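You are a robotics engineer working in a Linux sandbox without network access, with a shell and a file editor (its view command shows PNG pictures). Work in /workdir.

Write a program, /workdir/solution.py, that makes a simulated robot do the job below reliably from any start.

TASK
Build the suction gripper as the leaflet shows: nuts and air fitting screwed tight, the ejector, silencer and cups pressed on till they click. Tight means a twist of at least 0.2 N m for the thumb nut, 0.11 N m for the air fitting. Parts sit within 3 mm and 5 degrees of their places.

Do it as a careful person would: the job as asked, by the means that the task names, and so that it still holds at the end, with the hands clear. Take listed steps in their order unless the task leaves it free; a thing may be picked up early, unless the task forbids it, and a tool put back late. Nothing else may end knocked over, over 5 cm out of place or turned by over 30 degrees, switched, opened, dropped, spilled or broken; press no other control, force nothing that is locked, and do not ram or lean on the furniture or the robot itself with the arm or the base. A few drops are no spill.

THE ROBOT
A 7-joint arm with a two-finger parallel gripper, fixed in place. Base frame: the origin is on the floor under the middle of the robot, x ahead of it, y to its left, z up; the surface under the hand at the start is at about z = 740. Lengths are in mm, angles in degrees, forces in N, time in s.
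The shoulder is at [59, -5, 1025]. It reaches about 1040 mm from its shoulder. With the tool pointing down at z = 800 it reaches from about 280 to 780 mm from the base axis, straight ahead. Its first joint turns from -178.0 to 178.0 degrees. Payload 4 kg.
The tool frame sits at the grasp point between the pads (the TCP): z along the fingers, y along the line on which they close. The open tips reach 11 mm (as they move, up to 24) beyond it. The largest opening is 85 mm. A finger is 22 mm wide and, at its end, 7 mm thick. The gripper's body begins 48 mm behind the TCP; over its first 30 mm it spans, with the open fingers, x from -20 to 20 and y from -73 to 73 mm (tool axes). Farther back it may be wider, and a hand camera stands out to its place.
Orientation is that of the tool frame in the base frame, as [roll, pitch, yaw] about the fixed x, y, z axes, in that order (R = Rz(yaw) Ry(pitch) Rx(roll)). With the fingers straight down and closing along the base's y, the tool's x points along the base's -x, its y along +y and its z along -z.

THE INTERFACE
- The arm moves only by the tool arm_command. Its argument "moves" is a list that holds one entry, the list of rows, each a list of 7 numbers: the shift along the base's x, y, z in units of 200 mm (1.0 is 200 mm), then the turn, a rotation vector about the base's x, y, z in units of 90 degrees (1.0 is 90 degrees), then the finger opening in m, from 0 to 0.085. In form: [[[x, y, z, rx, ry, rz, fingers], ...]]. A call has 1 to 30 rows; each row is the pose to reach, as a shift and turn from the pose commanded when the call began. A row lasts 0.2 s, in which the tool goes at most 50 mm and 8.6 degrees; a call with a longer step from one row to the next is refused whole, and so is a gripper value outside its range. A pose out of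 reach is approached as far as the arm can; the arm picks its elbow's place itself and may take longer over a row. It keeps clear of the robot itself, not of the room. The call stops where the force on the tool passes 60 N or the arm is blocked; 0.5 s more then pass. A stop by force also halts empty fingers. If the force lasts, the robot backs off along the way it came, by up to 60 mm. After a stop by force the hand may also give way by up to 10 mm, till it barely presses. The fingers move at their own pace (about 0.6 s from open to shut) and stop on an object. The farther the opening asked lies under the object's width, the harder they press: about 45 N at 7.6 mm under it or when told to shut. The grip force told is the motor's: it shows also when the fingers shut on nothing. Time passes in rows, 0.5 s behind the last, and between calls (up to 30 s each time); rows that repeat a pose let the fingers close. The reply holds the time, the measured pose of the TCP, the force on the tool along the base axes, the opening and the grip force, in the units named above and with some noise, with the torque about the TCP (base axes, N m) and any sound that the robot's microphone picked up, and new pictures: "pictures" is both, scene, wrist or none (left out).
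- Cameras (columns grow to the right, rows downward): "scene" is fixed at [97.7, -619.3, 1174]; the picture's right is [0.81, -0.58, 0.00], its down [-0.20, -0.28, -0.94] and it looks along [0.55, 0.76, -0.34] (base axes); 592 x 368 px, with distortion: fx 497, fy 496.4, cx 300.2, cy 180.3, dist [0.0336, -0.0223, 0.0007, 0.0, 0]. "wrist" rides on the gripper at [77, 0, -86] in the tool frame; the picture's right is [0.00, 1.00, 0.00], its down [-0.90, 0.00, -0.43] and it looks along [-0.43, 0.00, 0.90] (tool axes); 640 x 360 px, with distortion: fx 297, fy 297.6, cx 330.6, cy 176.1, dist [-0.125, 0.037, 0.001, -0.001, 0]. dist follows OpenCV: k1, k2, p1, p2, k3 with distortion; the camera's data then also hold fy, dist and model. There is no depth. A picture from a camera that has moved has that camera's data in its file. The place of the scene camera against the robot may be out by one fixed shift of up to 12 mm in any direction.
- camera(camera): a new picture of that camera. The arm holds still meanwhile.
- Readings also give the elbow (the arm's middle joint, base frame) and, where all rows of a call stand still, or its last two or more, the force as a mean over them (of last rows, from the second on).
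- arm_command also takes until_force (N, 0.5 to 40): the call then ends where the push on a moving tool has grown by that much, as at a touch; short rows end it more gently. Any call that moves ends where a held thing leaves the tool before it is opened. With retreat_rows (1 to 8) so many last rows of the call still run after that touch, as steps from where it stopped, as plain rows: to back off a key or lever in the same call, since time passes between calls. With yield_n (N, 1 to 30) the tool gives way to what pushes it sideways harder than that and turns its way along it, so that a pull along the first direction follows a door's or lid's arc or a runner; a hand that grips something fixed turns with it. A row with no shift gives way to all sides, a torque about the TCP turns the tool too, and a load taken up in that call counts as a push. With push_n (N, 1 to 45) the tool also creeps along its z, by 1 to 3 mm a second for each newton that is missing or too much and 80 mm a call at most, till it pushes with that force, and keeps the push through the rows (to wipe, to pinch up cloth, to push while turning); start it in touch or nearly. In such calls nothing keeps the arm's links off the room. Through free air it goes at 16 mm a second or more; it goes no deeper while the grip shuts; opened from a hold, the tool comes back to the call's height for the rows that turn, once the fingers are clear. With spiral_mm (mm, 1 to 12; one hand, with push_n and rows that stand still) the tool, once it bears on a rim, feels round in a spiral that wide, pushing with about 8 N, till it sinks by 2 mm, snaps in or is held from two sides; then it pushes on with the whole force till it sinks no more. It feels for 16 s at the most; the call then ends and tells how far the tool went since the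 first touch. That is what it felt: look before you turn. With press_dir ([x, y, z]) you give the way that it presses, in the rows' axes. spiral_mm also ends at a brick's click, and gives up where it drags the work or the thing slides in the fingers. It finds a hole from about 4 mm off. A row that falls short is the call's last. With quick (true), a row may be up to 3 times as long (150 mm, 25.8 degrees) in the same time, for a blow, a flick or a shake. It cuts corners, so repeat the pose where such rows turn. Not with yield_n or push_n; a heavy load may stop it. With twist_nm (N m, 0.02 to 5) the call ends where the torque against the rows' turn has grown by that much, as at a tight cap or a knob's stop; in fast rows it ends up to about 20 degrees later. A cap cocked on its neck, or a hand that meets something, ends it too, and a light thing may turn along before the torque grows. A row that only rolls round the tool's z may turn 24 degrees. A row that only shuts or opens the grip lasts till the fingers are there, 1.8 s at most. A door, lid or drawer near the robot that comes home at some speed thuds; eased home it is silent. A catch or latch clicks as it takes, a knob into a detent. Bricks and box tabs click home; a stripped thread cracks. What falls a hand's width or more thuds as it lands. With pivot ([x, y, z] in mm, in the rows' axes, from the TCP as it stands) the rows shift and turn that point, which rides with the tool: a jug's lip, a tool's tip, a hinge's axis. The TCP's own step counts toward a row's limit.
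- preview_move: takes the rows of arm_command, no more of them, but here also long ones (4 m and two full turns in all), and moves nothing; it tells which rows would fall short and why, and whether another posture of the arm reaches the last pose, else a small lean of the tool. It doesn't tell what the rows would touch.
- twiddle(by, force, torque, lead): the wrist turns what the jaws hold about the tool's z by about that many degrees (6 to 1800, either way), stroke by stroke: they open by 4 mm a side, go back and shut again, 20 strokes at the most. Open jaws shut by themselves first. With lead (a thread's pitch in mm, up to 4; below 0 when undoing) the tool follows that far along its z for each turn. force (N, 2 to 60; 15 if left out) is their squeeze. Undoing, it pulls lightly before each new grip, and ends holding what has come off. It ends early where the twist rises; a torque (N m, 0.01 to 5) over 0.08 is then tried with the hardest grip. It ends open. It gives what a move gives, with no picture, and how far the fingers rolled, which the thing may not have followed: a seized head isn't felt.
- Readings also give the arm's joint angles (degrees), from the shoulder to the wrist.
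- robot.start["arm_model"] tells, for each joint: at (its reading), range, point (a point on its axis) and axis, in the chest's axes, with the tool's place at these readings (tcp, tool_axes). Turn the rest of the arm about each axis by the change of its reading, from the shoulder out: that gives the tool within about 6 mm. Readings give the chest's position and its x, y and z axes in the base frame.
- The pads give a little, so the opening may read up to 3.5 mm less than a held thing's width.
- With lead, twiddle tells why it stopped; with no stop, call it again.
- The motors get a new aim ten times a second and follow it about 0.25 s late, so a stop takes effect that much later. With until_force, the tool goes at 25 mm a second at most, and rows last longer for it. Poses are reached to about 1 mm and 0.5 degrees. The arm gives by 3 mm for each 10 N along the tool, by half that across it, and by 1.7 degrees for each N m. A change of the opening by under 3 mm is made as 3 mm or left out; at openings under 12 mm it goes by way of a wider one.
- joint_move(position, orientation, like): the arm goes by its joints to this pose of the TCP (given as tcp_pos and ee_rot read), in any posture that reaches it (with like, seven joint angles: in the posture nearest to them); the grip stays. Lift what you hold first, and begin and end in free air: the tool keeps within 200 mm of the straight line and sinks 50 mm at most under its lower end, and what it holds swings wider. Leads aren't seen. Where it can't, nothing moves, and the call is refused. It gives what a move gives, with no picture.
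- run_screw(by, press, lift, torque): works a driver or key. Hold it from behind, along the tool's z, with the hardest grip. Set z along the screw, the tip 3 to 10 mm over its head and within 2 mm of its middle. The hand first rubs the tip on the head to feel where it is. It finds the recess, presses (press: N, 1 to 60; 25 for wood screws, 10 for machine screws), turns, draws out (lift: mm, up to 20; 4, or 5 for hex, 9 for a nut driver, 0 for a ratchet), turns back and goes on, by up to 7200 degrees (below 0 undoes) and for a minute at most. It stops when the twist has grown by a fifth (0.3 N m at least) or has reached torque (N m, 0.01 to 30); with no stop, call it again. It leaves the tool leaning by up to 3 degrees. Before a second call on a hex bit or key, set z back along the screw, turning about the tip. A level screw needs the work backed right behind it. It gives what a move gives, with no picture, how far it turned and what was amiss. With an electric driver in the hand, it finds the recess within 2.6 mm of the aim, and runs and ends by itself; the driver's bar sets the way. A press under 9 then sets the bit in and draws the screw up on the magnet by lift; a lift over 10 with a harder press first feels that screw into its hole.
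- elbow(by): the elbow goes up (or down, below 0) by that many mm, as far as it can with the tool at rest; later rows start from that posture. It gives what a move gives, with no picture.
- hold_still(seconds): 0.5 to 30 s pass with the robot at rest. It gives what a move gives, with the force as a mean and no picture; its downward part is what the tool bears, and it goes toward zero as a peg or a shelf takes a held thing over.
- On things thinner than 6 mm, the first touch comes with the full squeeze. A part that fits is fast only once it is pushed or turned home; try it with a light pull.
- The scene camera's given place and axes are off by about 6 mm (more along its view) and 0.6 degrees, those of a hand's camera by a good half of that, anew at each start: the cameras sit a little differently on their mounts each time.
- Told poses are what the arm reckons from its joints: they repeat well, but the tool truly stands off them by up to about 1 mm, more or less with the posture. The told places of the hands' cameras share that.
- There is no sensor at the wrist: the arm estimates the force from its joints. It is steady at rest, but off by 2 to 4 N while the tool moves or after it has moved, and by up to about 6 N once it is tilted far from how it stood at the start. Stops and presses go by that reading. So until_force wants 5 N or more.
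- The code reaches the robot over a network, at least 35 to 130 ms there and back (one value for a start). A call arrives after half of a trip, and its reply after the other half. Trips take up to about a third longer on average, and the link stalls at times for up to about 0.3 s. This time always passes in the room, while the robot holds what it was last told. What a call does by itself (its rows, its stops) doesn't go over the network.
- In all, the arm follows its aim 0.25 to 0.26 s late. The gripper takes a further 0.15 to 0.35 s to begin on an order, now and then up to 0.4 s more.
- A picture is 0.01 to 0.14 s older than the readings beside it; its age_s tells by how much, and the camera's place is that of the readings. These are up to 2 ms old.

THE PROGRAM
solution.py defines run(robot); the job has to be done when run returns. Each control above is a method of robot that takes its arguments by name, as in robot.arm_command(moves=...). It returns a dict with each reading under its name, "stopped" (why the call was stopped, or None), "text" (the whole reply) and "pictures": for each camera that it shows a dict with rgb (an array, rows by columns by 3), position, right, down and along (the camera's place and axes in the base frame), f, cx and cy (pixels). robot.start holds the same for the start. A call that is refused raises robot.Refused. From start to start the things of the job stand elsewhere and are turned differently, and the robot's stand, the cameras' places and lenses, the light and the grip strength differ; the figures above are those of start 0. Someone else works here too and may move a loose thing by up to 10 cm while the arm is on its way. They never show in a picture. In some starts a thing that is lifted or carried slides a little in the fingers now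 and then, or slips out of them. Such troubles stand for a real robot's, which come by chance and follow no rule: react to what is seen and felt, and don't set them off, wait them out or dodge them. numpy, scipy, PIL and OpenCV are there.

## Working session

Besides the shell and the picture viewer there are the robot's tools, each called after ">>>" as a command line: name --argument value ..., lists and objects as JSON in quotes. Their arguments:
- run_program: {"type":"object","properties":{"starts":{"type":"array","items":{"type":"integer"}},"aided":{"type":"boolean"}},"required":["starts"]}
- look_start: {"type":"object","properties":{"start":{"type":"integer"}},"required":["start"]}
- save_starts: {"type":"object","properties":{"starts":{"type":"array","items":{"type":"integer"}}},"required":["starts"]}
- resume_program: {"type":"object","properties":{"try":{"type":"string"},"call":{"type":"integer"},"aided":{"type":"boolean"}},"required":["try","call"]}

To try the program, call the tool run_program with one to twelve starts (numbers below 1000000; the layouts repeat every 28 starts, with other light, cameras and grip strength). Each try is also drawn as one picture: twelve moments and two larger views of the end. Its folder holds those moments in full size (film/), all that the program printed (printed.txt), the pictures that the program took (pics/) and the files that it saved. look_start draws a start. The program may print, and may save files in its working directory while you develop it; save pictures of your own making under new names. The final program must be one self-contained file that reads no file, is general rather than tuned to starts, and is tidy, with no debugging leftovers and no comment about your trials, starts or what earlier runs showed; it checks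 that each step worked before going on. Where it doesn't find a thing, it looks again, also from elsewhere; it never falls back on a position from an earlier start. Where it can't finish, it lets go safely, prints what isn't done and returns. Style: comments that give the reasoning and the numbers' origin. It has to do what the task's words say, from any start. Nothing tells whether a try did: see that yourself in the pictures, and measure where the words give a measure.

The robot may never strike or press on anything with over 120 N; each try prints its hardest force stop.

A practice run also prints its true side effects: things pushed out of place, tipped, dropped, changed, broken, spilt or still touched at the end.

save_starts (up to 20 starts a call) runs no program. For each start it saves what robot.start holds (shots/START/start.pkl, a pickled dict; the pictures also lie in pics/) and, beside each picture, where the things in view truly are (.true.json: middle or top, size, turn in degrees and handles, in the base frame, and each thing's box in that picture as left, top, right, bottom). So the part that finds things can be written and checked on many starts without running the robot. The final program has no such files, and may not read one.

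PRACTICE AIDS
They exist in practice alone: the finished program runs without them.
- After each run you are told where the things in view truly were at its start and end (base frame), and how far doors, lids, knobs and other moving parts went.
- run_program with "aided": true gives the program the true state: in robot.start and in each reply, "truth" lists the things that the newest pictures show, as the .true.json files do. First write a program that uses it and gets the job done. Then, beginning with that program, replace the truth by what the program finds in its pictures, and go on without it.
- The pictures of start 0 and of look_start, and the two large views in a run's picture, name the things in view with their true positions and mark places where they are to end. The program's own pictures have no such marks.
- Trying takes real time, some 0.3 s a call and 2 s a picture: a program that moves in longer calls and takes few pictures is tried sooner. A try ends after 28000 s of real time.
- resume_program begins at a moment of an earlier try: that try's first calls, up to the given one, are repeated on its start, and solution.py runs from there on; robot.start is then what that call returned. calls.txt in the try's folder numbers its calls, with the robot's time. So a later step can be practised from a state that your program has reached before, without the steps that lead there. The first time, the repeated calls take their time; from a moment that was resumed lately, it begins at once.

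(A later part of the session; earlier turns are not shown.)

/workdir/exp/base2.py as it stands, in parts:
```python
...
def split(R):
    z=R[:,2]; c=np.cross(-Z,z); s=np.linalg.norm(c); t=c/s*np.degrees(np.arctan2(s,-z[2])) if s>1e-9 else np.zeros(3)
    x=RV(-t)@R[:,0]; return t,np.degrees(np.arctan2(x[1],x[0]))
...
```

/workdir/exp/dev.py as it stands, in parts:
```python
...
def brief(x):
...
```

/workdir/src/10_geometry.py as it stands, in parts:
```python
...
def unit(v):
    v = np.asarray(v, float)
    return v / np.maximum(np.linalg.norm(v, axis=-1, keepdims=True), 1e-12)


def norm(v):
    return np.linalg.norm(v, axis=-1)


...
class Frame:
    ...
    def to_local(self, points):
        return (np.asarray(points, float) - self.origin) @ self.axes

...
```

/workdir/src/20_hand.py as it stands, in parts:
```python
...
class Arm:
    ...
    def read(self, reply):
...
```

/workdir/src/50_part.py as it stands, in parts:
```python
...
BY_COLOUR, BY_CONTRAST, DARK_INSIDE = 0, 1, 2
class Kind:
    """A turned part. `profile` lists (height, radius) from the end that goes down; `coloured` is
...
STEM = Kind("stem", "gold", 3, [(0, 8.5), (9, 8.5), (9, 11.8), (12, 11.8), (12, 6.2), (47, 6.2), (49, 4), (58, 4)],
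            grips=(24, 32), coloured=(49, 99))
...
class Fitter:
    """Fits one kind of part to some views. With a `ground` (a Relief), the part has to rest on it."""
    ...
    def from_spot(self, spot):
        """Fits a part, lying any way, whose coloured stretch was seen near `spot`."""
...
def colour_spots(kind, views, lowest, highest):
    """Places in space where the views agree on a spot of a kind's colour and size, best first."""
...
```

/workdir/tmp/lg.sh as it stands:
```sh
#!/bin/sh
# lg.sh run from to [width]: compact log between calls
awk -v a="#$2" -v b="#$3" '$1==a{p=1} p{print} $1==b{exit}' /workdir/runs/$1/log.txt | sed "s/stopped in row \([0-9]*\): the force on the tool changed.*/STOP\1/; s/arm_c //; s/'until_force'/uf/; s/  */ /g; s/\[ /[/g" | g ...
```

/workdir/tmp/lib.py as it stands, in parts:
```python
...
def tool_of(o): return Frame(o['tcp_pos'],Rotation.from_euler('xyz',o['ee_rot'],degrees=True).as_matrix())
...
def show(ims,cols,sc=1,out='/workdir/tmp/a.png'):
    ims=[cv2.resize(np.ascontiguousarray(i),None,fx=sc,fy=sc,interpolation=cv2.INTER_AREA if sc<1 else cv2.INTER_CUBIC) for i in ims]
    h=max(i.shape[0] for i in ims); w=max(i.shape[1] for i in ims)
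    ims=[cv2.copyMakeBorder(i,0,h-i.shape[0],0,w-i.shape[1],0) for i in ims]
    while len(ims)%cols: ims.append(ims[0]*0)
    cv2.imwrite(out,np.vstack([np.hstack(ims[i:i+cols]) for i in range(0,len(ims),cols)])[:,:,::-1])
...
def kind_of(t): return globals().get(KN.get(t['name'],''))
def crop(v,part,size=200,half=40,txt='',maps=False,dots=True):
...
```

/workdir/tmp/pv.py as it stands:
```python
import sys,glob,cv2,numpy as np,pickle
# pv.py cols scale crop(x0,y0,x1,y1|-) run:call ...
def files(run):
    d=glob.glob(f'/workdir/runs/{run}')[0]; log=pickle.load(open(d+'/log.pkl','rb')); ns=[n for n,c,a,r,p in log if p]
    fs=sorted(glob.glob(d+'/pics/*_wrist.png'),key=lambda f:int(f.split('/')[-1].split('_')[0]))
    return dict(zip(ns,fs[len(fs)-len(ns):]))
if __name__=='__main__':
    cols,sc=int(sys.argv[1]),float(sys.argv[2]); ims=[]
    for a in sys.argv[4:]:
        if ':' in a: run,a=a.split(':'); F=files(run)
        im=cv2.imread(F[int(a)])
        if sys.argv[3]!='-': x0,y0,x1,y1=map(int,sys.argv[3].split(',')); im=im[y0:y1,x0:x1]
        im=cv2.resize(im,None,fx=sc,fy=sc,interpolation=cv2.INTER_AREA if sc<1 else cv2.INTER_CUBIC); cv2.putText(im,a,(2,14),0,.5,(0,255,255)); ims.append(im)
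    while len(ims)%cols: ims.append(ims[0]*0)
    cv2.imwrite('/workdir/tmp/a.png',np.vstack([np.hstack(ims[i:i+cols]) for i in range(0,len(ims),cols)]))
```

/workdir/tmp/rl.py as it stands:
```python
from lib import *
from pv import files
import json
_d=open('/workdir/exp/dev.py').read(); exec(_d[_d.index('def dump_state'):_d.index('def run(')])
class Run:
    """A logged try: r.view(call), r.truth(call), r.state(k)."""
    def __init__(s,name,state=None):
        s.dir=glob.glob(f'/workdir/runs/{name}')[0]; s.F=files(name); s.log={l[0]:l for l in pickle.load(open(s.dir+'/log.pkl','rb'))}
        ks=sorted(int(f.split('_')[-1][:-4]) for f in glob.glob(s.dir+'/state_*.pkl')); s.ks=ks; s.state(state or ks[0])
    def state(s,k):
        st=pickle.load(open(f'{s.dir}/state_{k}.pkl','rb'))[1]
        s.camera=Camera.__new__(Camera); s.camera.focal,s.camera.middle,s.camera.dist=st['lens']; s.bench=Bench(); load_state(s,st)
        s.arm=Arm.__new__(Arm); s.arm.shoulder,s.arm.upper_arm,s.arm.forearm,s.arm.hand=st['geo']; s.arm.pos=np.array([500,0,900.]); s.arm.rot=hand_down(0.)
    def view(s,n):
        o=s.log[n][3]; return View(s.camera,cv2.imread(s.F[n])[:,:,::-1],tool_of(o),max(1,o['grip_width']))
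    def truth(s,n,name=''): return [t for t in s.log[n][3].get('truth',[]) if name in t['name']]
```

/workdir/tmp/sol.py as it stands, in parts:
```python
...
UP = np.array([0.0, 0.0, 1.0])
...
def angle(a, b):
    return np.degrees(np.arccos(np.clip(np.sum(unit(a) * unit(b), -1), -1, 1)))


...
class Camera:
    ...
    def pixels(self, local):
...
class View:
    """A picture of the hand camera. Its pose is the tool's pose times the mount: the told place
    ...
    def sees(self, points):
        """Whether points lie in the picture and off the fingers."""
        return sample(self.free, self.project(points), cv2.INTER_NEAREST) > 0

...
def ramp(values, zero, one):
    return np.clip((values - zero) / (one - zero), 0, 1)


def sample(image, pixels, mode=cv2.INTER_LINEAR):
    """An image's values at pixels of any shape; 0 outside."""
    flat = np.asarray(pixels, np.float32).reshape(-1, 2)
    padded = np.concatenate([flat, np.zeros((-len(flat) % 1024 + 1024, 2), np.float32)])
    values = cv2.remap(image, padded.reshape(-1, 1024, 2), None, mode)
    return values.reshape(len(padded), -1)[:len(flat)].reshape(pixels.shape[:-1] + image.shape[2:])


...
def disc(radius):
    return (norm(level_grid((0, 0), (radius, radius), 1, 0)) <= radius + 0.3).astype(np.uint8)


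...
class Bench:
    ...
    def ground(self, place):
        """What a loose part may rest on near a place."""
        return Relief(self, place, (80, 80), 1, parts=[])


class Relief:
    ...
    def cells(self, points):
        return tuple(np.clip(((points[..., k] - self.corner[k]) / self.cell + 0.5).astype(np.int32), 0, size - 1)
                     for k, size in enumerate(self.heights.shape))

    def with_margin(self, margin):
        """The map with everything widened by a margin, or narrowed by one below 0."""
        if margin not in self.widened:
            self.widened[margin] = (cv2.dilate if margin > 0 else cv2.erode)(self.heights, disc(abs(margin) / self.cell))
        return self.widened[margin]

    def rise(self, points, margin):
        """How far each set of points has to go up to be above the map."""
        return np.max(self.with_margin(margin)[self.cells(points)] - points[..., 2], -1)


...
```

```bash
cd /workdir && for s in 0 2 14; do grep -E "twidd|twist_nm" runs/013_start$s/log.txt | sed "s/arm_c //; s/  */ /g; s/\[ /[/g" | cut -c1-210; done
```

```text
#179 t514.9 twidd {'by': 900, 'torque': 0.17, 'lead': 1.0} [695.8 -9. 824.9] F [1.3 -0.5 0.6] w32.4 g0.1 Tz0.1 yaw-105.3 {'fingers rolled': 900.0, 'strokes': 6} 
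#181 t542.1 twidd {'by': 900, 'torque': 0.17, 'lead': 1.0} [695.9 -8.7 826.5] F [-0.7 -0.5 -0.8] w32.4 g0.1 Tz0.08 yaw-41.2 {'fingers rolled': 166.0, 'strokes': 3} the twist at the wrist rose to the torque aske
#184 t546.9 4 {'twist_nm': 4} [696.1 -9. 826.8] F [1. -0.2 0. ] w21.6 g44.9 Tz0.07 yaw-0.8 PIC 
#185 t548.3 4 {'twist_nm': 4} [696.1 -9.1 826.8] F [0.8 -0.2 -0.2] w21.6 g45.0 Tz0.14 yaw-1.5 
#186 t549.8 4 {'twist_nm': 4} [696. -9.1 826.8] F [0.7 -0.7 -0.2] w21.6 g44.4 Tz0.16 yaw-2.7 
#187 t551.2 4 {'twist_nm': 4} [696. -9.1 826.8] F [0.4 -1. -0.5] w21.6 g44.8 Tz0.18 yaw-3.5 
#188 t552.6 4 {'twist_nm': 4} [696. -9.1 826.8] F [0.2 -1.2 -0.2] w21.6 g44.7 Tz0.4 yaw-4.6 
#189 t554.0 4 {'twist_nm': 4} [696.1 -9.2 826.8] F [0.1 -1.1 0. ] w21.6 g44.9 Tz0.44 yaw-5.2 PIC 
#246 t648.9 twidd {'by': 900, 'torque': 0.17, 'lead': 1.0} [616.5 -44.7 823.9] F [-1.5 -1.4 1.4] w32.4 g0.0 Tz-0.05 yaw165.2 {'fingers rolled': 810.0, 'strokes': 6} 
#248 t686.9 twidd {'by': 900, 'torque': 0.17, 'lead': 1.0} [616.6 -45. 825.5] F [-1. -0.2 0.1] w32.4 g0.0 Tz-0.05 yaw-41.4 {'fingers rolled': 245.0, 'strokes': 4} the twist at the wrist rose to the torque asked
#251 t691.5 4 {'twist_nm': 4} [616.4 -44.8 825.3] F [-1.4 2. 0.6] w21.6 g35.1 Tz-0.01 yaw-4.8 PIC 
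#252 t692.9 4 {'twist_nm': 4} [616.4 -44.8 825.3] F [-0.1 1.4 0.8] w21.6 g34.9 Tz0.08 yaw-5.5 
#253 t694.3 4 {'twist_nm': 4} [616.4 -44.8 825.3] F [0.2 0.9 1.4] w21.6 g34.8 Tz0.11 yaw-6.2 
#254 t695.7 4 {'twist_nm': 4} [616.3 -44.8 825.3] F [-1.4 0.1 1.2] w21.6 g34.8 Tz0.11 yaw-7.3 
#255 t697.1 4 {'twist_nm': 4} [616.3 -44.8 825.3] F [-1. 0.7 0.1] w21.6 g34.7 Tz0.07 yaw-8.6 
#256 t698.5 4 {'twist_nm': 4} [616.3 -44.8 825.3] F [-0.7 0. -1.5] w21.6 g34.3 Tz0.15 yaw-9.2 PIC 
#197 t538.1 twidd {'by': 900, 'torque': 0.17, 'lead': 1.0} [647.4 140.4 829.8] F [0.5 -1.6 0.3] w32.4 g0.0 Tz-0.05 yaw-169.8 {'fingers rolled': 800.0, 'strokes': 5} 
#199 t577.4 twidd {'by': 900, 'torque': 0.17, 'lead': 1.0} [647.1 140.6 828.9] F [-0.7 -2.4 0.5] w32.4 g0.1 Tz-0.03 yaw-89.7 {'fingers rolled': 322.0, 'strokes': 4} the twist at the wrist rose to the torque ask
#202 t583.6 4 {'twist_nm': 4} [647.1 140.3 829.2] F [0.3 -2.2 0.7] w22.0 g36.4 Tz-0.11 yaw13.5 PIC 
#203 t585.0 4 {'twist_nm': 4} [647. 140.2 829.2] F [1.9 -2.3 -0.5] w22.0 g37.0 Tz0.13 yaw12.8 
#204 t586.4 4 {'twist_nm': 4} [647.2 140.1 829.2] F [1.6 -2.7 0.2] w22.0 g37.3 Tz0.02 yaw11.6 
#205 t587.8 4 {'twist_nm': 4} [647.1 140.1 829.2] F [0.6 -2.4 0.4] w22.0 g36.9 Tz0.14 yaw10.9 
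#206 t589.2 4 {'twist_nm': 4} [647.1 140.1 829.2] F [1. -1.9 0.5] w22.0 g36.9 Tz0.11 yaw9.9 
#207 t590.6 4 {'twist_nm': 4} [647.1 140.1 829.2] F [1.1 -2.5 0.7] w22.0 g36.8 Tz0.19 yaw9.0 PIC 
```

```bash
cd /workdir && tmp/lg.sh 013_start0 103 107 130; tmp/lg.sh 013_start0 122 137 130 | grep -v see_hold; python3 tmp/pv.py 4 1.0 200,120,460,360 013_start0:107 122 124 126 127 128 129 132 2>&1 | tail -1
```

```text
 #103 t274.7 5 {uf: 9} [665.1 -248.4 791.5] F [0.2 0.1 1.6] w45.2 g0.2 
 #104 t276.5 6 {uf: 8} [664.8 -248.8 785.3] F [0.5 0. 1.8] w45.2 g0.1 
 #105 t278.4 1 [664.9 -248.9 786.4] F [0.3 0.1 2.7] w20.8 g44.7 
 #106 t279.7 3 [664.9 -248.9 797.1] F [0.4 0.2 -0.5] w20.8 g44.9 
> hover (32,-47.50) 48 40
 #107 t282.8 10 [605.7 -1. 878.2] F [-0.1 -0.9 0.2] w31.2 g45.2 PIC 
 #122 t322.3 11 [608.6 -3.8 887.9] F [0.7 -6. 11.6] w20.4 g45.2 PIC 
 slab [95. 63.1] 1 [653.6 30.8 788.1] yaw-89.96 tilt0.0 share0.68
< hover ([606.1 -1.3 872.3],.)
#123 t323.4 2 [608.8 -0.5 885.4] F [1.5 -3.9 25.4] w20.8 g45.1 {'heard': 'snap'} 
#124 t324.8 22 {uf: 6} [608.9 1.6 886.1] F [0.5 -0.6 2. ] w20.4 g44.8 PIC STOP4
#125 t327.8 11 {'push_n': 6} [609.6 1.4 885.8] F [-0.1 0.5 5.5] w20.4 g44.9 PIC 
#126 t330.6 11 {'push_n': 10} [610.4 2. 885.6] F [-0.6 0.6 9.5] w20.4 g44.5 PIC 
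#127 t333.5 11 {'push_n': 14} [610.9 2.1 885.5] F [-0.7 0.5 13.5] w20.4 g45.0 PIC 
#128 t336.3 11 {'push_n': 18} [611.7 2.3 885.5] F [-1. 0.8 17.3] w20.4 g44.7 PIC 
#129 t339.1 11 {'push_n': 22} [612.4 2.4 885.6] F [-1.1 1.1 21.5] w20.8 g45.0 PIC 
#130 t342.0 11 {'push_n': 26} [612.6 3.4 885.2] F [-1.1 1.3 25.3] w20.8 g44.9 PIC 
#131 t344.8 11 {'push_n': 30} [614. 3.9 885.4] F [-1.3 2.2 29.7] w20.8 g44.5 PIC 
#132 t347.2 9 {'push_n': 2} [608.9 1.4 885.9] F [0.9 1.4 6. ] w20.4 g45.1 PIC 
#133 t349.5 8 {uf: 6} [609.2 1.4 888.8] F [0.3 0.6 -1.6] w20.4 g44.8 PIC 
> let_go (32,-47.50) 40
 #134 t350.7 1 [609.2 1.4 888.8] F [0.3 0.6 -1.6] w44.4 g0.1 
 #135 t351.7 2 [609.2 1.4 888.8] F [0.3 0.6 -1.6] w44.4 g0.2 
 #136 t353.4 5 [609.3 1.1 934.5] F [-0.1 0.1 -1.6] w44.8 g0.0 PIC 
 #137 t357.3 16 [549.5 -67.9 885.1] F [0.8 0.2 0.2] w84.8 g0.0 PIC 
```

View /workdir/tmp/a.png

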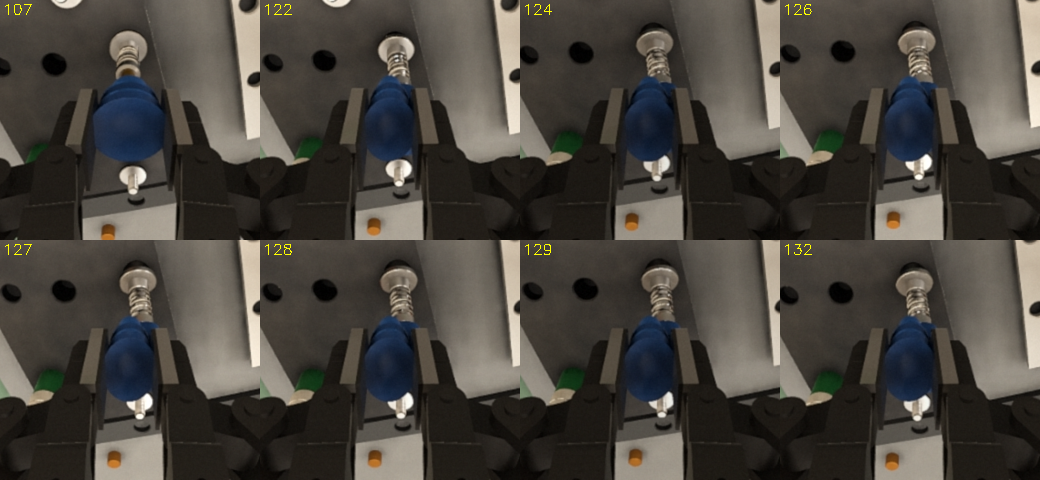

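```bash
cd /workdir && for s in 2 14; do awk '/=== STEP 4/{p=1} /=== STEP 5/{p=0} p' runs/013_start$s/log.txt | sed "s/stopped in row \([0-9]*\): the force on the tool changed.*/STOP\1/; s/arm_c //; s/'until_force'/uf/; s/  */ /g; s/\[ /[/g" | grep -E "g[1-4][0-9]|!!|< hover" | cut -c1-120; done
```

```text
 #186 t453.8 1 [679.8 -152.3 786. ] F [-1.9 1.4 0.9] w21.2 g35.0 
 #187 t455.0 3 [679. -152.4 796.9] F [-0.7 1. -1.1] w20.8 g34.5 
 #188 t456.5 elbow {'by': 300} [680.2 -152.2 796.7] F [-0.9 0.2 -1.1] w21.2 g34.7 {'out of reach, approached as far as t
 #189 t459.0 9 [529.7 -22.7 878. ] F [-0.6 -0.1 0.2] w30.8 g35.1 PIC 
 !! hover Mishap('the part has slipped out')
 #201 t491.2 1 [710.6 -83.7 785.9] F [-2.7 -0.4 1.7] w21.2 g34.8 
 #202 t492.4 3 [710.5 -84. 796.7] F [-1.3 0.9 -1.5] w21.2 g34.4 
 #203 t495.2 9 [533.4 -24.1 886. ] F [4.1 -1.4 15.6] w20.8 g34.7 PIC 
< hover ([530.3 -22.5 871.2],.)
#204 t496.2 2 [531.7 -23.2 883.9] F [0. -2.5 29.3] w21.2 g34.9 {'heard': 'snap'} 
#205 t497.7 22 {uf: 6} [531.4 -22.8 885.1] F [0.4 -1.2 2.3] w21.2 g35.0 PIC STOP4
#206 t500.5 11 {'push_n': 6} [532.3 -23.3 885.1] F [0.2 -1.1 5.5] w21.2 g34.4 PIC 
#207 t503.3 11 {'push_n': 10} [533.2 -23.2 884.6] F [0.3 -1.3 9.6] w21.2 g34.9 PIC 
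#208 t506.1 11 {'push_n': 14} [534.2 -23.7 884.5] F [0.5 -1.5 13.6] w21.2 g35.1 PIC 
#209 t508.9 11 {'push_n': 18} [535. -24.3 884.6] F [1.1 -1.9 17.6] w21.2 g35.0 PIC 
#210 t511.7 11 {'push_n': 22} [535.5 -24.5 884.2] F [1.7 -2.4 21.4] w21.2 g34.6 PIC 
#211 t514.5 11 {'push_n': 26} [536.6 -24.4 884.3] F [2. -2.6 25.3] w20.8 g34.9 PIC 
#212 t517.4 11 {'push_n': 30} [538. -25.2 883.9] F [2.5 -2.8 29.5] w20.8 g34.5 PIC 
#213 t519.8 9 {'push_n': 2} [532.6 -23.2 885.1] F [0.3 -1.2 5.4] w21.2 g34.5 PIC 
#214 t522.0 8 {uf: 6} [532.4 -22.7 887.9] F [-1.1 0.4 -0.7] w21.2 g34.9 PIC 
 #134 t341.4 1 [597.5 -79.2 786.8] F [-0.3 -0.8 2.8] w20.8 g36.8 
 #135 t342.6 3 [597.2 -79.1 797.3] F [-0.3 -2. 1.3] w20.8 g36.2 
 #136 t344.0 elbow {'by': 300} [597.2 -79.1 797.3] F [0.1 -1.7 0.2] w20.8 g37.3 {'out of reach, approached as far as the
 #137 t346.7 10 [556.6 147.8 878.7] F [1.2 -1.7 0.5] w30.8 g36.6 PIC 
 !! hover Mishap('the part has slipped out')
 #149 t377.1 1 [500.6 147.7 786.5] F [0.7 -2.1 2.2] w21.2 g36.7 
 #150 t378.3 3 [500.1 147.7 797.2] F [0.3 -1.3 0.1] w21.2 g36.9 
 #151 t380.7 7 [557.4 148.1 878.7] F [-0.5 -2. 2.8] w20.8 g36.5 PIC 
< hover ([557.5 148. 872.1],.)
#152 t381.7 2 [557.1 148.2 876.7] F [-1.5 -1.7 1.3] w20.8 g37.1 
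#153 t385.3 15 {uf: 6} [557.3 148.6 860.1] F [1.8 -0.9 -0.6] w20.8 g36.9 PIC 
#154 t388.1 11 {'push_n': 6} [557.7 148.9 842.7] F [-0.1 -1.7 1.4] w31.6 g36.7 PIC 
#155 t390.9 11 {'push_n': 10} [558.2 149.3 842.3] F [-2. -1.5 9.3] w31.6 g36.7 PIC 
#156 t393.7 11 {'push_n': 14} [558.7 149.5 841.9] F [-2.7 -1.4 13.3] w31.6 g37.3 PIC 
#157 t396.5 11 {'push_n': 18} [558.6 150.5 841.3] F [-3. -0.9 17.6] w31.6 g37.0 PIC 
#158 t399.4 11 {'push_n': 22} [557.4 148.8 812.5] F [-2.7 -0.7 12.5] w31.2 g36.8 PIC 
#159 t402.2 11 {'push_n': 26} [557.3 149. 811.7] F [-6.8 -3. 23.8] w31.2 g36.4 PIC 
#160 t405.0 11 {'push_n': 30} [557.5 149. 811.7] F [-7.6 -3. 29.5] w31.2 g36.7 PIC 
#161 t407.4 9 {'push_n': 2} [557.3 147.6 812. ] F [-0.6 -2. 4.5] w31.2 g36.9 PIC 
#162 t409.6 8 {uf: 6} [557.5 148. 815.1] F [0.1 -1.9 -0.1] w31.2 g36.6 PIC 
```

```bash
cd /workdir && tmp/lg.sh 013_start2 21 112 150 | grep -vE "w85|w84|plan_grasp|choose|recover" | head -70; python3 tmp/pv.py 3 0.6 - 013_start2:23 24 25 41 42 43 2>&1 | tail -1
```

```text
slab [95. 63.1] 17 [582.2 1.3 787.3] yaw-99.19 tilt0.0 share0.90
slab [165 310] 12 [552.6 -15.6 749.3] yaw0.84 tilt0.0 share0.86
slab [92 38] 12 [437.7 -17.1 763.8] yaw90.80 tilt0.3 share0.98
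found 33s <cup [679.7 -152.6 764.3] ax[0 0 100] s0.49> <cup [711. -84.1 764.3] ax[0 0 100] s0.48> <cup [434.5 -291.2 764.2] ax[0 0 100] s0.47> <cup [3
=== STEP 1 press ejector (-40,41.50) 0 -22
> fetch ejector
 found 1s <ejector [769.8 -305.7 750.1] ax[2 100 1] s0.55> | gone ejector
 #27 t94.6 12 [760. -300.4 790.9] F [-0.8 0.7 0. ] w35.6 g0.0 
 #28 t96.2 5 {uf: 9} [762.8 -300.8 777.1] F [-1. 0.7 2. ] w35.6 g0.1 
 #29 t98.0 6 {uf: 8} [764.1 -301.1 771.5] F [-1.8 -0.8 -0.7] w35.6 g0.0 
 #30 t99.2 1 [764.1 -301.1 771.7] F [-1.8 -0.8 -0.7] w0.0 g28.0 
 !! take Mishap('the fingers do not hold what they should')
 #31 t100.7 1 [764.1 -301.1 771.7] F [-1.8 -0.7 -0.7] w34.8 g0.0 
 #32 t102.1 4 [756. -300.2 800.7] F [-1.7 -1.7 -0.9] w34.8 g0.0 
 #33 t104.8 elbow {'by': 300} [756. -300.7 800.8] F [-0.1 0.9 0.1] w34.8 g0.0 {'out of reach, approached as far as the arm can': 'row 1'} 
 found 1s | gone
 found 2s <ejector [833.9 -359.8 750.4] ax[-99 11 3] s0.41> | gone
 found 0s <ejector [833.7 -359.8 750.7] ax[-99 13 9] s0.43> | gone ejector
 #44 t133.0 8 [804. -335.1 789.5] F [-1.1 -0.3 1.2] w18.8 g0.0 
 #45 t134.6 5 {uf: 9} [804. -341.7 778. ] F [-2. 2.1 2.1] w18.8 g0.1 
 #46 t136.4 6 {uf: 8} [803.7 -345. 772.6] F [-1.7 1.7 0.9] w18.8 g0.0 
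 #47 t137.6 1 [803.8 -345. 772.5] F [-1.9 0.7 1. ] w0.0 g28.1 
 !! take Mishap('the fingers do not hold what they should')
 #48 t138.8 1 [803.9 -344.9 772.6] F [-2.3 0.7 -0.4] w18.8 g0.0 
 #49 t140.2 4 [805. -329.1 798.6] F [-2.2 -0.7 0. ] w18.8 g0.0 
 found 0s <ejector [839.2 -361.3 750.3] ax[-100 0 4] s0.42> | gone
 #53 t152.9 22 [822. -349.9 792.7] F [-0.9 0.9 3.4] w35.6 g0.3 
 #54 t154.3 5 {uf: 9} [821.1 -351. 791.2] F [-1.4 1. 1.1] w35.6 g0.1 STOP4
 !! take Mishap('the hand met something')
 #55 t155.4 1 [820.9 -350. 791.3] F [-0.8 0.8 1.1] w43.6 g0.0 
 #56 t156.8 4 [820.4 -342.7 820.4] F [-0.9 0.4 0.8] w43.6 g0.0 
 found 0s <ejector [839.3 -361.3 750.5] ax[-100 -1 6] s0.52> | gone ejector
 #60 t169.5 9 [830.7 -365.6 798. ] F [-3.2 3.1 12.2] w36.0 g1.2 
 #61 t170.6 8 {uf: 9} [830.8 -361.7 792.7] F [-2. 1.9 2.9] w35.2 g0.1 STOP2
 !! take Mishap('the hand met something')
 #62 t171.6 1 [829.7 -362.3 792.8] F [-0.4 2.5 2.9] w42.8 g0.1 
 #63 t172.8 3 [829.1 -361.9 822.5] F [-0.2 -0.2 -2.7] w43.2 g0.0 
 #64 t175.7 elbow {'by': 300} [829.3 -361.9 822.4] F [-0.9 2.6 1.6] w43.2 g0.0 {'out of reach, approached as far as the arm can': 'row 1'} 
 found 0s <ejector [839.8 -361.2 750.2] ax[-100 -1 1] s0.51> | gone ejector
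 #68 t188.8 24 [831.2 -361.3 791.1] F [-1.8 1.2 4. ] w35.2 g0.1 
 #69 t190.2 6 {uf: 9} [830.9 -361.9 789.5] F [-1. 2.2 2.6] w35.2 g0.0 STOP4
 !! take Mishap('the hand met something')
 #70 t191.4 1 [829.8 -361.7 790. ] F [-0.6 1.6 1.8] w42.8 g0.0 
 #71 t192.6 3 [829.9 -361.9 820.3] F [-0.8 0.7 -2.3] w43.2 g0.1 
 #72 t193.7 elbow {'by': 300} [829.9 -361.7 819.8] F [-0.8 0.7 -2.3] w43.2 g0.2 {'out of reach, approached as far as the arm can': 'row 1'} 
 found 0s <ejector [839.8 -361.2 750. ] ax[-100 -1 1] s0.54> | gone ejector
 #76 t206.5 8 [802.9 -361.4 789. ] F [-0.8 0.2 -0.3] w24.8 g0.2 
 #77 t208.1 5 {uf: 9} [803.6 -361.4 776.8] F [0. 1.3 4.4] w24.8 g0.1 
 #78 t209.9 6 {uf: 8} [803.7 -361.7 776.1] F [-4.2 2.6 10.9] w24.8 g0.0 STOP6
 !! take Mishap('the hand met something')
 #79 t211.1 1 [804.4 -362.2 776.5] F [-0.5 1.8 3. ] w32.4 g0.0 
 #80 t212.3 3 [803.5 -361.9 806. ] F [-0.6 1.2 0.5] w32.8 g0.0 
 found 0s <ejector [839.2 -361.3 750.3] ax[-100 -1 5] s0.54> | gone ejector
 #84 t222.8 11 [812.1 -370.8 791.6] F [0.5 3.4 7.6] w35.2 g0.1 
 #85 t224.3 6 {uf: 9} [811.3 -370.1 785.6] F [-0.2 1.4 5.3] w35.2 g0.0 STOP4
 !! take Mishap('the hand met something')
 #86 t225.9 1 [811.4 -370.4 785.9] F [0.4 2.4 4.8] w42.8 g0.0 
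 #87 t227.1 3 [810.5 -378.8 813.6] F [-0.1 2.9 -0.2] w43.2 g0.1 
 #88 t230.1 elbow {'by': 300} [811.1 -377.9 814.3] F [0.3 1.6 0.2] w43.2 g0.0 {'out of reach, approached as far as the arm can': 'row 1'} 
 found 0s <ejector [839.4 -361.4 750.1] ax[-100 -1 2] s0.52> | gone ejector
 #93 t244.9 22 [822.1 -350.2 791. ] F [-1.4 0.1 -0.6] w34.8 g0.0 
 #94 t246.5 5 {uf: 9} [822.3 -354.3 777.3] F [-0.1 1.7 2.4] w34.8 g0.0 
 #95 t248.1 5 {uf: 8} [821.8 -355.9 772. ] F [-1.7 1. -0.1] w34.8 g0.0 
 #96 t249.5 1 [821.9 -355.8 772.1] F [-0.8 0.5 0.8] w22.0 g35.3 
 #97 t250.8 3 [822.5 -355.9 784.2] F [-1.1 0. -1.4] w22.0 g34.9 
 > put_down
 < plan_put_down <G1 [530.3 -231.9 794.9] lean60 yaw-135 w22/34 c3.3 d0.0>
 #98 t252.7 elbow {'by': 300} [822.3 -355.8 784. ] F [-0.5 0.2 1.1] w22.0 g34.9 {'out of reach, approached as far as the arm can': 'row 1'} 
 #99 t256.6 16 [530.4 -232. 802.8] F [-0.7 -0.3 0.6] w22.0 g34.5 
 #100 t259.1 10 {uf: 6} [530.7 -232. 794.8] F [-1.8 0. 2.2] w22.0 g34.1 STOP9
```

```bash
cd /workdir && grep -E "> take" runs/013_start2/log.txt | head -9 | cut -c1-150;  python3 tmp/pv.py 3 0.6 - 013_start2:41 42 43 50 51 52 2>&1 | tail -1
```

```text
 > take <ejector [ 769.8 -305.7  750.1] ax[  2 100   1] s0.55> <G1 [ 764.3 -300.5  771.2] lean42 yaw-97 w22/35 c20.4 d0.0>
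 > take <ejector [ 833.7 -359.8  750.7] ax[-99  13   9] s0.43> <G1 [ 803.4 -344.8  772.5] lean44 yaw5 w12/19 c30.3 d0.0>
 > take <ejector [ 839.2 -361.3  750.3] ax[-100    0    4] s0.42> <G1 [ 820.8 -355.8  771.7] lean31 yaw-176 w22/35 c36.6 d0.0>
 > take <ejector [ 839.3 -361.3  750.5] ax[-100   -1    6] s0.52> <G1 [ 828.9 -361.4  765.8] lean47 yaw0 w22/35 c37.9 d0.0>
 > take <ejector [ 839.8 -361.2  750.2] ax[-100   -1    1] s0.51> <G1 [ 830.  -361.3  767.7] lean29 yaw-179 w22/35 c42.8 d0.0>
 > take <ejector [ 839.8 -361.2  750. ] ax[-100   -1    1] s0.54> <G1 [ 803.1 -361.7  769.4] lean40 yaw1 w12/25 c45.5 d0.0>
 > take <ejector [ 839.2 -361.3  750.3] ax[-100   -1    5] s0.54> <G1 [ 810.5 -365.9  768. ] lean59 yaw-9 w22/35 c44.3 d0.0>
 > take <ejector [ 839.4 -361.4  750.1] ax[-100   -1    2] s0.52> <G1 [ 822.4 -355.9  772.1] lean32 yaw-175 w22/35 c48.0 d0.0>
 > take <ejector [ 515.4 -248.   776.7] ax[  0   0 100] s0.37> <G0 [ 515.4 -248.   807.3] lean0 yaw-135 w22/35 c0.0 d0.0>
```

View /workdir/tmp/a.png

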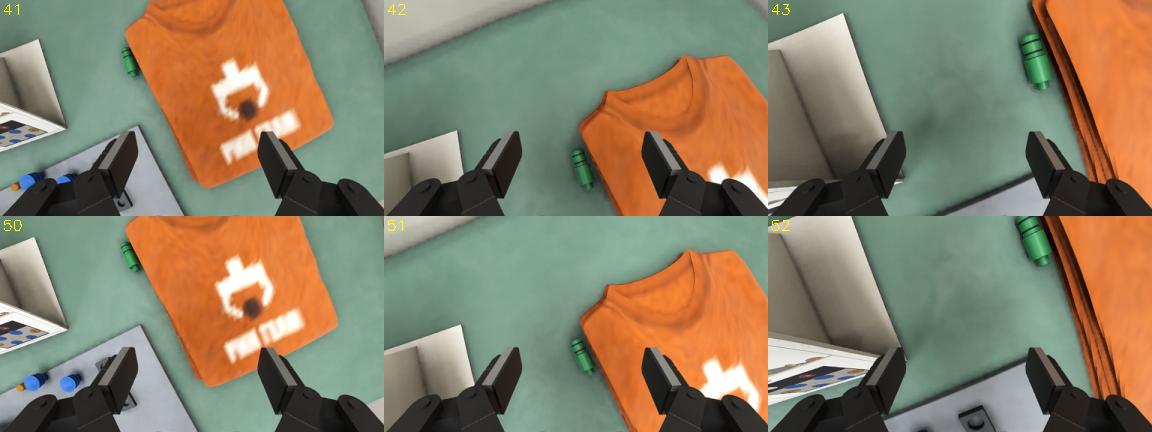

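```bash
cd /workdir && cat > tmp/s1.py <<'P'
from rl import *
ims=[]
def truths(r,calls):
    T={}
    for n in calls:
        for t in r.truth(n): T[(t['name'],tuple(np.round(np.array(t['centre'])/6)))]=t
    out=[]
    for t in T.values():
        if not any(o['name']==t['name'] and norm(np.array(o['centre'])-t['centre'])<8 for o in out): out.append(t)
    return out
def survey_calls(r):
    c=sorted(r.F); return c[5:17]
if __name__=='__main__':
  for name in ['013_start2','013_start14','012_start9','012_start15']:
    r=Run(name); calls=survey_calls(r); V=[r.view(n) for n in calls]
    for t in truths(r,calls):
        if t['name']=='cup stem' and t['tilt']>20:
            c=np.array(t['centre']); near=sorted([v for v in V if v.sees(c)],key=lambda v:norm(v.eye.origin-c))[:4]
            sp=[s for s in colour_spots(STEM,V,742,840) if norm(s-c)<35]
            if not sp: print(name,c,'no spot'); continue
            p=Fitter(STEM,near,r.bench.ground(c)).from_spot(sp[0]); print(name,c,t['tilt'],brief(p),len(near))
            ims+=[crop(v,p,160,40,dots=k>0) for k,v in enumerate([near[0]]+near[:2])]
  show(ims,6)
P
cd tmp && python3 s1.py
```

```text
013_start2 [423. 364. 749.] 99 <stem [422.82 364.9  748.8 ] ax[ -1  98 -19] s0.24> 3
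013_start14 [477. 554. 749.] 99 <stem [478.15 555.46 749.07] ax[-12  98 -16] s0.22> 4
013_start14 [531. 549. 749.] 99 <stem [531.92 550.07 749.43] ax[ -3  98 -18] s0.23> 4
012_start9 [517. 494. 749.] 99 <stem [519.42 494.86 755.18] ax[ -6  91 -42] s0.20> 4
012_start9 [599. 465. 766.] 45 <stem [598.87 461.51 769.21] ax[ 0 84 54] s0.36> 4
```

View /workdir/tmp/a.png

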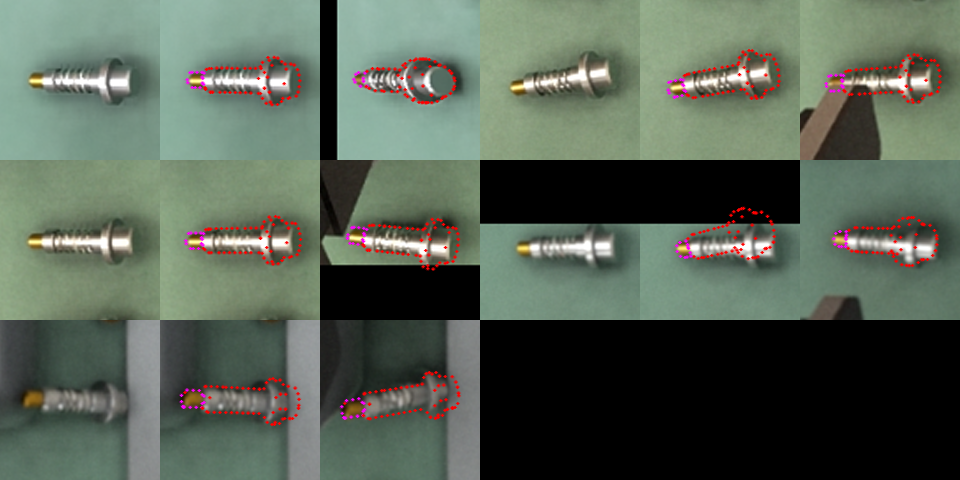

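```bash
cd /workdir && cat > tmp/s2.py <<'P'
# builds cases: (run, calls, truth) for parts seen in survey or inspect views
from s1 import *
import re
cases=[]
for d in sorted(glob.glob('/workdir/runs/01[0-9]_*')):
    name=d.split('/')[-1]
    try: r=Run(name)
    except Exception as e: print(name,e); continue
    L=open(d+'/log.txt').read().split('\n'); groups=[]; pics=[]
    for l in L:
        m=re.match(r'\s*#(\d+) ',l)
        if m and 'PIC' in l: pics.append(int(m[1]))
        if '> inspect' in l or '> survey' in l: pics=[]
        if l.strip().startswith('found') and len(pics) in (3,12): groups.append(pics); pics=[]
    for g in groups:
        for t in truths(r,g):
            if kind_of(t) is None or t['centre'][2]<730: continue
            c=np.array(t['centre']); ns=[n for n in g if any(norm(np.array(o['centre'])-c)<3 for o in r.truth(n))]
            if len(ns)<2 or c[2]>783 or (np.abs(r.bench.manifold.frame.to_local(c))[:2]<(95,63)).all(): continue
            cases.append((name,g,t))
pickle.dump(cases,open('/workdir/tmp/cases.pkl','wb'))
from collections import Counter
print(Counter((t['name'],len(g),t['tilt']>10) for _,g,t in cases))
P
cd tmp && python3 s2.py
```

```text
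Counter({('cup stem', 3, False): 364, ('bronze filter', 3, False): 324, ('thumb nut', 3, False): 259, ('suction cup', 3, False): 165, ('air fitting', 3, True): 155, ('silencer', 3, True): 108, ('ejector cartridge', 3, True): 105, ('cup stem', 3, True): 104, ('silencer', 3, False): 49, ('thumb nut', 3, True): 45, ('bronze filter', 12, False): 40, ('bronze filter', 3, True): 37, ('cup stem', 12, False): 36, ('thumb nut', 12, False): 27, ('air fitting', 12, True): 15, ('ejector cartridge', 12, True): 15, ('suction cup', 12, False): 14, ('cup stem', 12, True): 13, ('silencer', 12, True): 12, ('suction cup', 3, True): 12, ('ejector cartridge', 3, False): 6, ('air fitting', 3, False): 5, ('bronze filter', 12, True): 4, ('thumb nut', 12, True): 3, ('silencer', 12, False): 3, ('suction cup', 12, True): 1})
```

```bash
cd /workdir && cat > tmp/s3.py <<'P'
from s1 import *
import sol
def load(kinds,lying=True,limit=70):
    cases=pickle.load(open('/workdir/tmp/cases.pkl','rb')); R={}; out=[]
    for name,g,t in cases:
        k=kind_of(t)
        if k.name not in kinds or (t['tilt']>10 and t['tilt']<170)!=lying: continue
        r=R.setdefault(name,None) or R.__setitem__(name,Run(name)) or R[name]
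        c=np.array(t['centre'])
        if len(g)==3:
            eyes=np.array([tool_of(r.log[n][3]).origin for n in g])
            if norm((eyes.mean(0)-c)[:2])>75: continue
        out.append((r,name,g,t))
    return out[::max(1,len(out)//limit)]
def bench(cases,label,show_bad=False):
    rows=[]; t0=time.time(); ims=[]
    for r,name,g,t in cases:
        k=kind_of(t); c=np.array(t['centre']); V=[r.view(n) for n in g]
        near=sorted([v for v in V if v.sees(c)],key=lambda v:norm(v.eye.origin-c))[:4]
        if len(near)<2: continue
        sp=[s for s in colour_spots(k,near,742,840) if norm(s-c)<k.length/2+8]
        if not sp: rows.append((len(g),99,99,0)); continue
        p=Fitter(k,near,r.bench.ground(c)).from_spot(sp[0]); tilt=angle(p.axis,UP); te=min(abs(tilt-t['tilt']),abs(180-tilt-t['tilt']) if k.either_end else 999)
        rows.append((len(g),norm(p.centre-c),te,p.score))
        if show_bad and (rows[-1][1]>3 or te>12): print(name,g[0],c,t['tilt'],brief(p)); ims+=[crop(v,p,160,45) for v in near[:2]]
    A=np.array(rows)
    for n in (3,12):
        a=A[A[:,0]==n]
        if len(a): print(f"{label:14s} n{n} {len(a):3d} pos med {np.median(a[:,1]):.1f} p90 {np.percentile(a[:,1],90):.1f} max {a[:,1].max():.1f} | tilt med {np.median(a[:,2]):.0f} p90 {np.percentile(a[:,2],90):.0f} max {a[:,2].max():.0f} | score min {a[:,3].min():.2f} p10 {np.percentile(a[:,3],10):.2f} med {np.median(a[:,3]):.2f} | {time.time()-t0:.0f}s")
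    if ims: show(ims[:18],6)
if __name__=='__main__':
    for kinds in (['stem'],['air fitting'],['silencer'],['thumb nut','filter'],['ejector','cup']):
        bench(load(kinds),kinds[0])
    bench(load(['stem'],False,40),'stem standing')
P
cd tmp && python3 s3.py
```

```text
stem           n3  13 pos med 2.7 p90 79.8 max 99.0 | tilt med 2 p90 80 max 99 | score min 0.00 p10 0.05 med 0.33 | 8s
stem           n12  13 pos med 2.1 p90 6.6 max 6.9 | tilt med 2 p90 15 max 16 | score min 0.17 p10 0.20 med 0.22 | 8s
air fitting    n3   9 pos med 0.8 p90 1.6 max 3.1 | tilt med 1 p90 2 max 2 | score min 0.31 p10 0.38 med 0.43 | 7s
air fitting    n12  15 pos med 0.8 p90 1.1 max 1.3 | tilt med 1 p90 2 max 3 | score min 0.30 p10 0.30 med 0.34 | 7s
silencer       n3  17 pos med 1.3 p90 1.5 max 1.5 | tilt med 1 p90 4 max 5 | score min 0.31 p10 0.34 med 0.37 | 9s
silencer       n12  12 pos med 0.8 p90 2.2 max 4.3 | tilt med 3 p90 7 max 22 | score min 0.19 p10 0.28 med 0.34 | 9s
thumb nut      n3   6 pos med 1.5 p90 2.8 max 3.0 | tilt med 3 p90 15 max 20 | score min 0.37 p10 0.37 med 0.45 | 4s
thumb nut      n12   7 pos med 2.0 p90 2.7 max 3.1 | tilt med 9 p90 43 max 78 | score min 0.27 p10 0.30 med 0.35 | 4s
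ejector        n3  12 pos med 1.0 p90 1.6 max 1.7 | tilt med 2 p90 4 max 4 | score min 0.46 p10 0.48 med 0.53 | 8s
ejector        n12  15 pos med 1.4 p90 2.0 max 2.7 | tilt med 2 p90 5 max 6 | score min 0.39 p10 0.40 med 0.43 | 8s
stem standing  n3  22 pos med 0.8 p90 1.1 max 1.2 | tilt med 0 p90 0 max 0 | score min 0.46 p10 0.49 med 0.55 | 11s
stem standing  n12  19 pos med 0.9 p90 1.3 max 1.6 | tilt med 0 p90 0 max 0 | score min 0.43 p10 0.43 med 0.49 | 11s
```

```bash
cd /workdir && cat > tmp/s4.py <<'P'
from s3 import *
bench(load(['stem']),'stem',True)
P
cd tmp && python3 s4.py
```

```text
010_start14 130 [477. 554. 749.] 99 <stem [480.   554.35 749.62] ax[-18  97 -19] s0.26>
012_start9 10 [517. 494. 749.] 99 <stem [519.4  494.78 755.19] ax[ -6  91 -42] s0.20>
012_start9 10 [599. 465. 766.] 45 <stem [598.87 461.51 769.21] ax[ 0 84 54] s0.36>
012_start9 143 [517. 494. 749.] 99 <stem [519.27 494.92 754.86] ax[ -7  91 -40] s0.20>
012_start9 193 [517. 494. 749.] 99 <stem [519.2  495.01 755.48] ax[ -6  90 -43] s0.21>
012_start9 205 [517. 494. 749.] 99 <stem [519.44 495.01 754.83] ax[ -7  91 -40] s0.21>
012_start9 217 [517. 494. 749.] 99 <stem [518.28 494.9  754.63] ax[ -3  92 -39] s0.17>
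stem           n3  13 pos med 2.7 p90 79.8 max 99.0 | tilt med 2 p90 80 max 99 | score min 0.00 p10 0.05 med 0.33 | 8s
stem           n12  13 pos med 2.1 p90 6.6 max 6.9 | tilt med 2 p90 15 max 16 | score min 0.17 p10 0.20 med 0.22 | 8s
```

View /workdir/tmp/a.png

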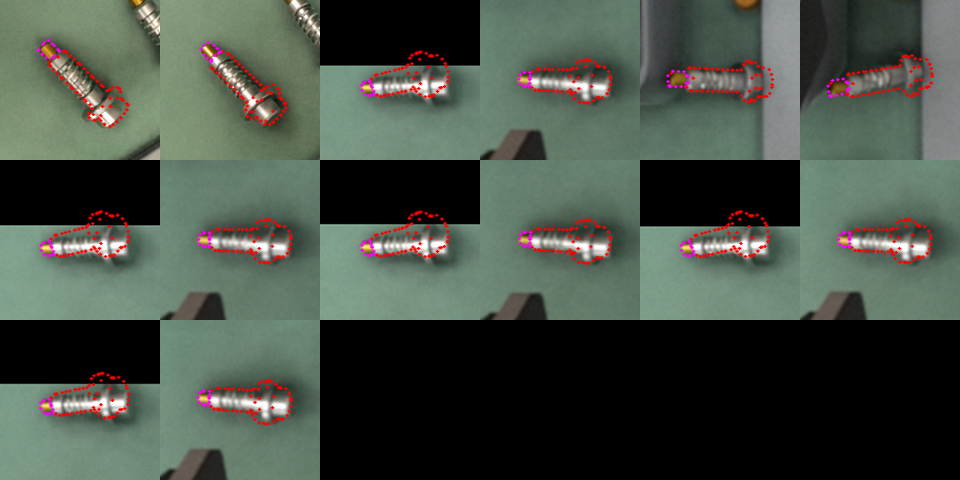

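```bash
cd /workdir && cat > tmp/s4.py <<'P'
from s3 import *
CFG={}
def misfit(self,centres,axes):
    if self.ground is None: return np.zeros(len(centres))
    rims=self.rims(centres,axes)
    gaps=np.maximum(rims[...,2]-self.ground.with_margin(3)[self.ground.cells(rims)],0)
    ahead=np.sum((rims-centres[:,None])*(axes*[1,1,0]+[1e-6,0,0])[:,None],-1)>0
    ends=np.sort([np.where(ahead,gaps,99).min(1),np.where(ahead,99,gaps).min(1)],0)
    return np.maximum(self.ground.rise(rims,-2),0)+ends[0]+CFG['sup']*np.minimum(ends[1],8)
Fitter.misfit=misfit
def around(im):
    small=cv2.resize(im,None,fx=.25,fy=.25,interpolation=cv2.INTER_AREA)
    return cv2.resize(cv2.medianBlur(np.clip(small,0,255).astype(np.uint8),CFG['med']).astype(np.float32),im.shape[::-1])
def maps(self,name):
    if name not in self.known_maps:
        g=cv2.GaussianBlur(self.grey,(0,0),0.6); shade=np.log(g+15)/0.3; b=self.colour('bench')
        odd=np.abs(shade-np.log(around(g)+15)/0.3)+np.abs(b-around(255*b)/255)
        odd=ramp(cv2.morphologyEx(odd,cv2.MORPH_CLOSE,disc(CFG['close'])),*CFG['r'])
        self.known_maps={name:cv2.merge([self.colour(name),shade,b,self.free.astype(np.float32)])}; self.odd=odd
    return self.known_maps[name]
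View.maps=maps
def evidence(self, view, centres, axes, width):
    if self.contours is None:
        self.contours = [np.array(c, np.float32) for c in zip(*map(self.contour, range(0, 181, 10)))]
    centres, axes = view.eye.to_local(centres), axes @ view.eye.axes
    across = unit(np.cross(axes, centres) + 1e-6)
    frames = np.stack([across, np.cross(axes, across), axes], 1).astype(np.float32)
    points, normals, shows, length = (c[np.round(angle(axes, -centres) / 10).astype(int)] for c in self.contours)
    points, normals = points @ frames + centres[:, None].astype(np.float32), width * normals @ frames
    maps = view.maps(self.colour); px=[view.camera.pixels(points + side * normals) for side in (-1, 1)]
    inner, outer = (sample(maps, p) for p in px); oi,oo=(sample(view.odd,p) for p in px)
    colour, shade, bench = np.moveaxis(inner - outer, -1, 0)[:3]
    contrast = np.hypot(shade, bench); a,b,c=CFG['w']
    value = np.where(shows == BY_COLOUR, colour, np.where(shows == DARK_INSIDE, np.tanh(-shade / 2), a*np.tanh(contrast) - c * inner[..., 2]+b*(oi-oo)))
    seen = inner[..., 3] * outer[..., 3]
    return length * np.sum(seen * (value - 0.2), 1), length * seen.sum(1)
Kind.evidence=evidence
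if __name__=='__main__':
  C=[c for c in load(['stem'],limit=200)]
  for cfg in [dict(sup=.33,w=(1,0,.3)),dict(sup=.33,w=(.6,.6,.0)),dict(sup=.33,w=(.6,.6,.0),close=2),dict(sup=.33,w=(.3,1,.0),close=2),dict(sup=.33,w=(.6,.6,.0),close=2,r=(.4,1.2)),dict(sup=.33,w=(.7,.5,.2),close=2,med=9)]:
    CFG.update(dict(med=15,close=0,r=(.2,1)),**cfg); print(cfg); bench(C,'')
P
sed -i 's/if not sp: rows.append((len(g),99,99,0)); continue/if not sp: continue/' tmp/s3.py; cd tmp && python3 s4.py
```

```text
{'sup': 0.33, 'w': (1, 0, 0.3)}
               n3  11 pos med 2.2 p90 2.8 max 3.1 | tilt med 0 p90 2 max 3 | score min 0.25 p10 0.26 med 0.31 | 9s
               n12  13 pos med 1.2 p90 2.1 max 4.7 | tilt med 1 p90 2 max 12 | score min 0.11 p10 0.13 med 0.21 | 9s
{'sup': 0.33, 'w': (0.6, 0.6, 0.0)}
               n3  11 pos med 2.5 p90 3.6 max 3.7 | tilt med 1 p90 3 max 6 | score min 0.14 p10 0.16 med 0.23 | 8s
               n12  13 pos med 1.7 p90 2.3 max 4.3 | tilt med 1 p90 3 max 12 | score min 0.19 p10 0.20 med 0.27 | 8s
{'sup': 0.33, 'w': (0.6, 0.6, 0.0), 'close': 2}
               n3  11 pos med 1.6 p90 2.8 max 2.9 | tilt med 1 p90 3 max 5 | score min 0.18 p10 0.18 med 0.22 | 10s
               n12  13 pos med 1.8 p90 2.1 max 3.9 | tilt med 1 p90 3 max 11 | score min 0.19 p10 0.21 med 0.26 | 10s
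{'sup': 0.33, 'w': (0.3, 1, 0.0), 'close': 2}
               n3  11 pos med 2.7 p90 3.2 max 3.8 | tilt med 1 p90 6 max 6 | score min 0.06 p10 0.09 med 0.15 | 9s
               n12  13 pos med 1.7 p90 3.1 max 3.4 | tilt med 1 p90 4 max 9 | score min 0.11 p10 0.13 med 0.15 | 9s
{'sup': 0.33, 'w': (0.6, 0.6, 0.0), 'close': 2, 'r': (0.4, 1.2)}
               n3  11 pos med 2.4 p90 2.9 max 3.3 | tilt med 1 p90 5 max 5 | score min 0.15 p10 0.18 med 0.24 | 8s
               n12  13 pos med 1.4 p90 1.9 max 4.0 | tilt med 0 p90 1 max 11 | score min 0.22 p10 0.22 med 0.28 | 8s
{'sup': 0.33, 'w': (0.7, 0.5, 0.2), 'close': 2, 'med': 9}
               n3  11 pos med 2.3 p90 2.9 max 3.0 | tilt med 1 p90 2 max 4 | score min 0.21 p10 0.21 med 0.24 | 8s
               n12  13 pos med 1.3 p90 2.0 max 4.1 | tilt med 1 p90 1 max 11 | score min 0.12 p10 0.13 med 0.22 | 8s
```

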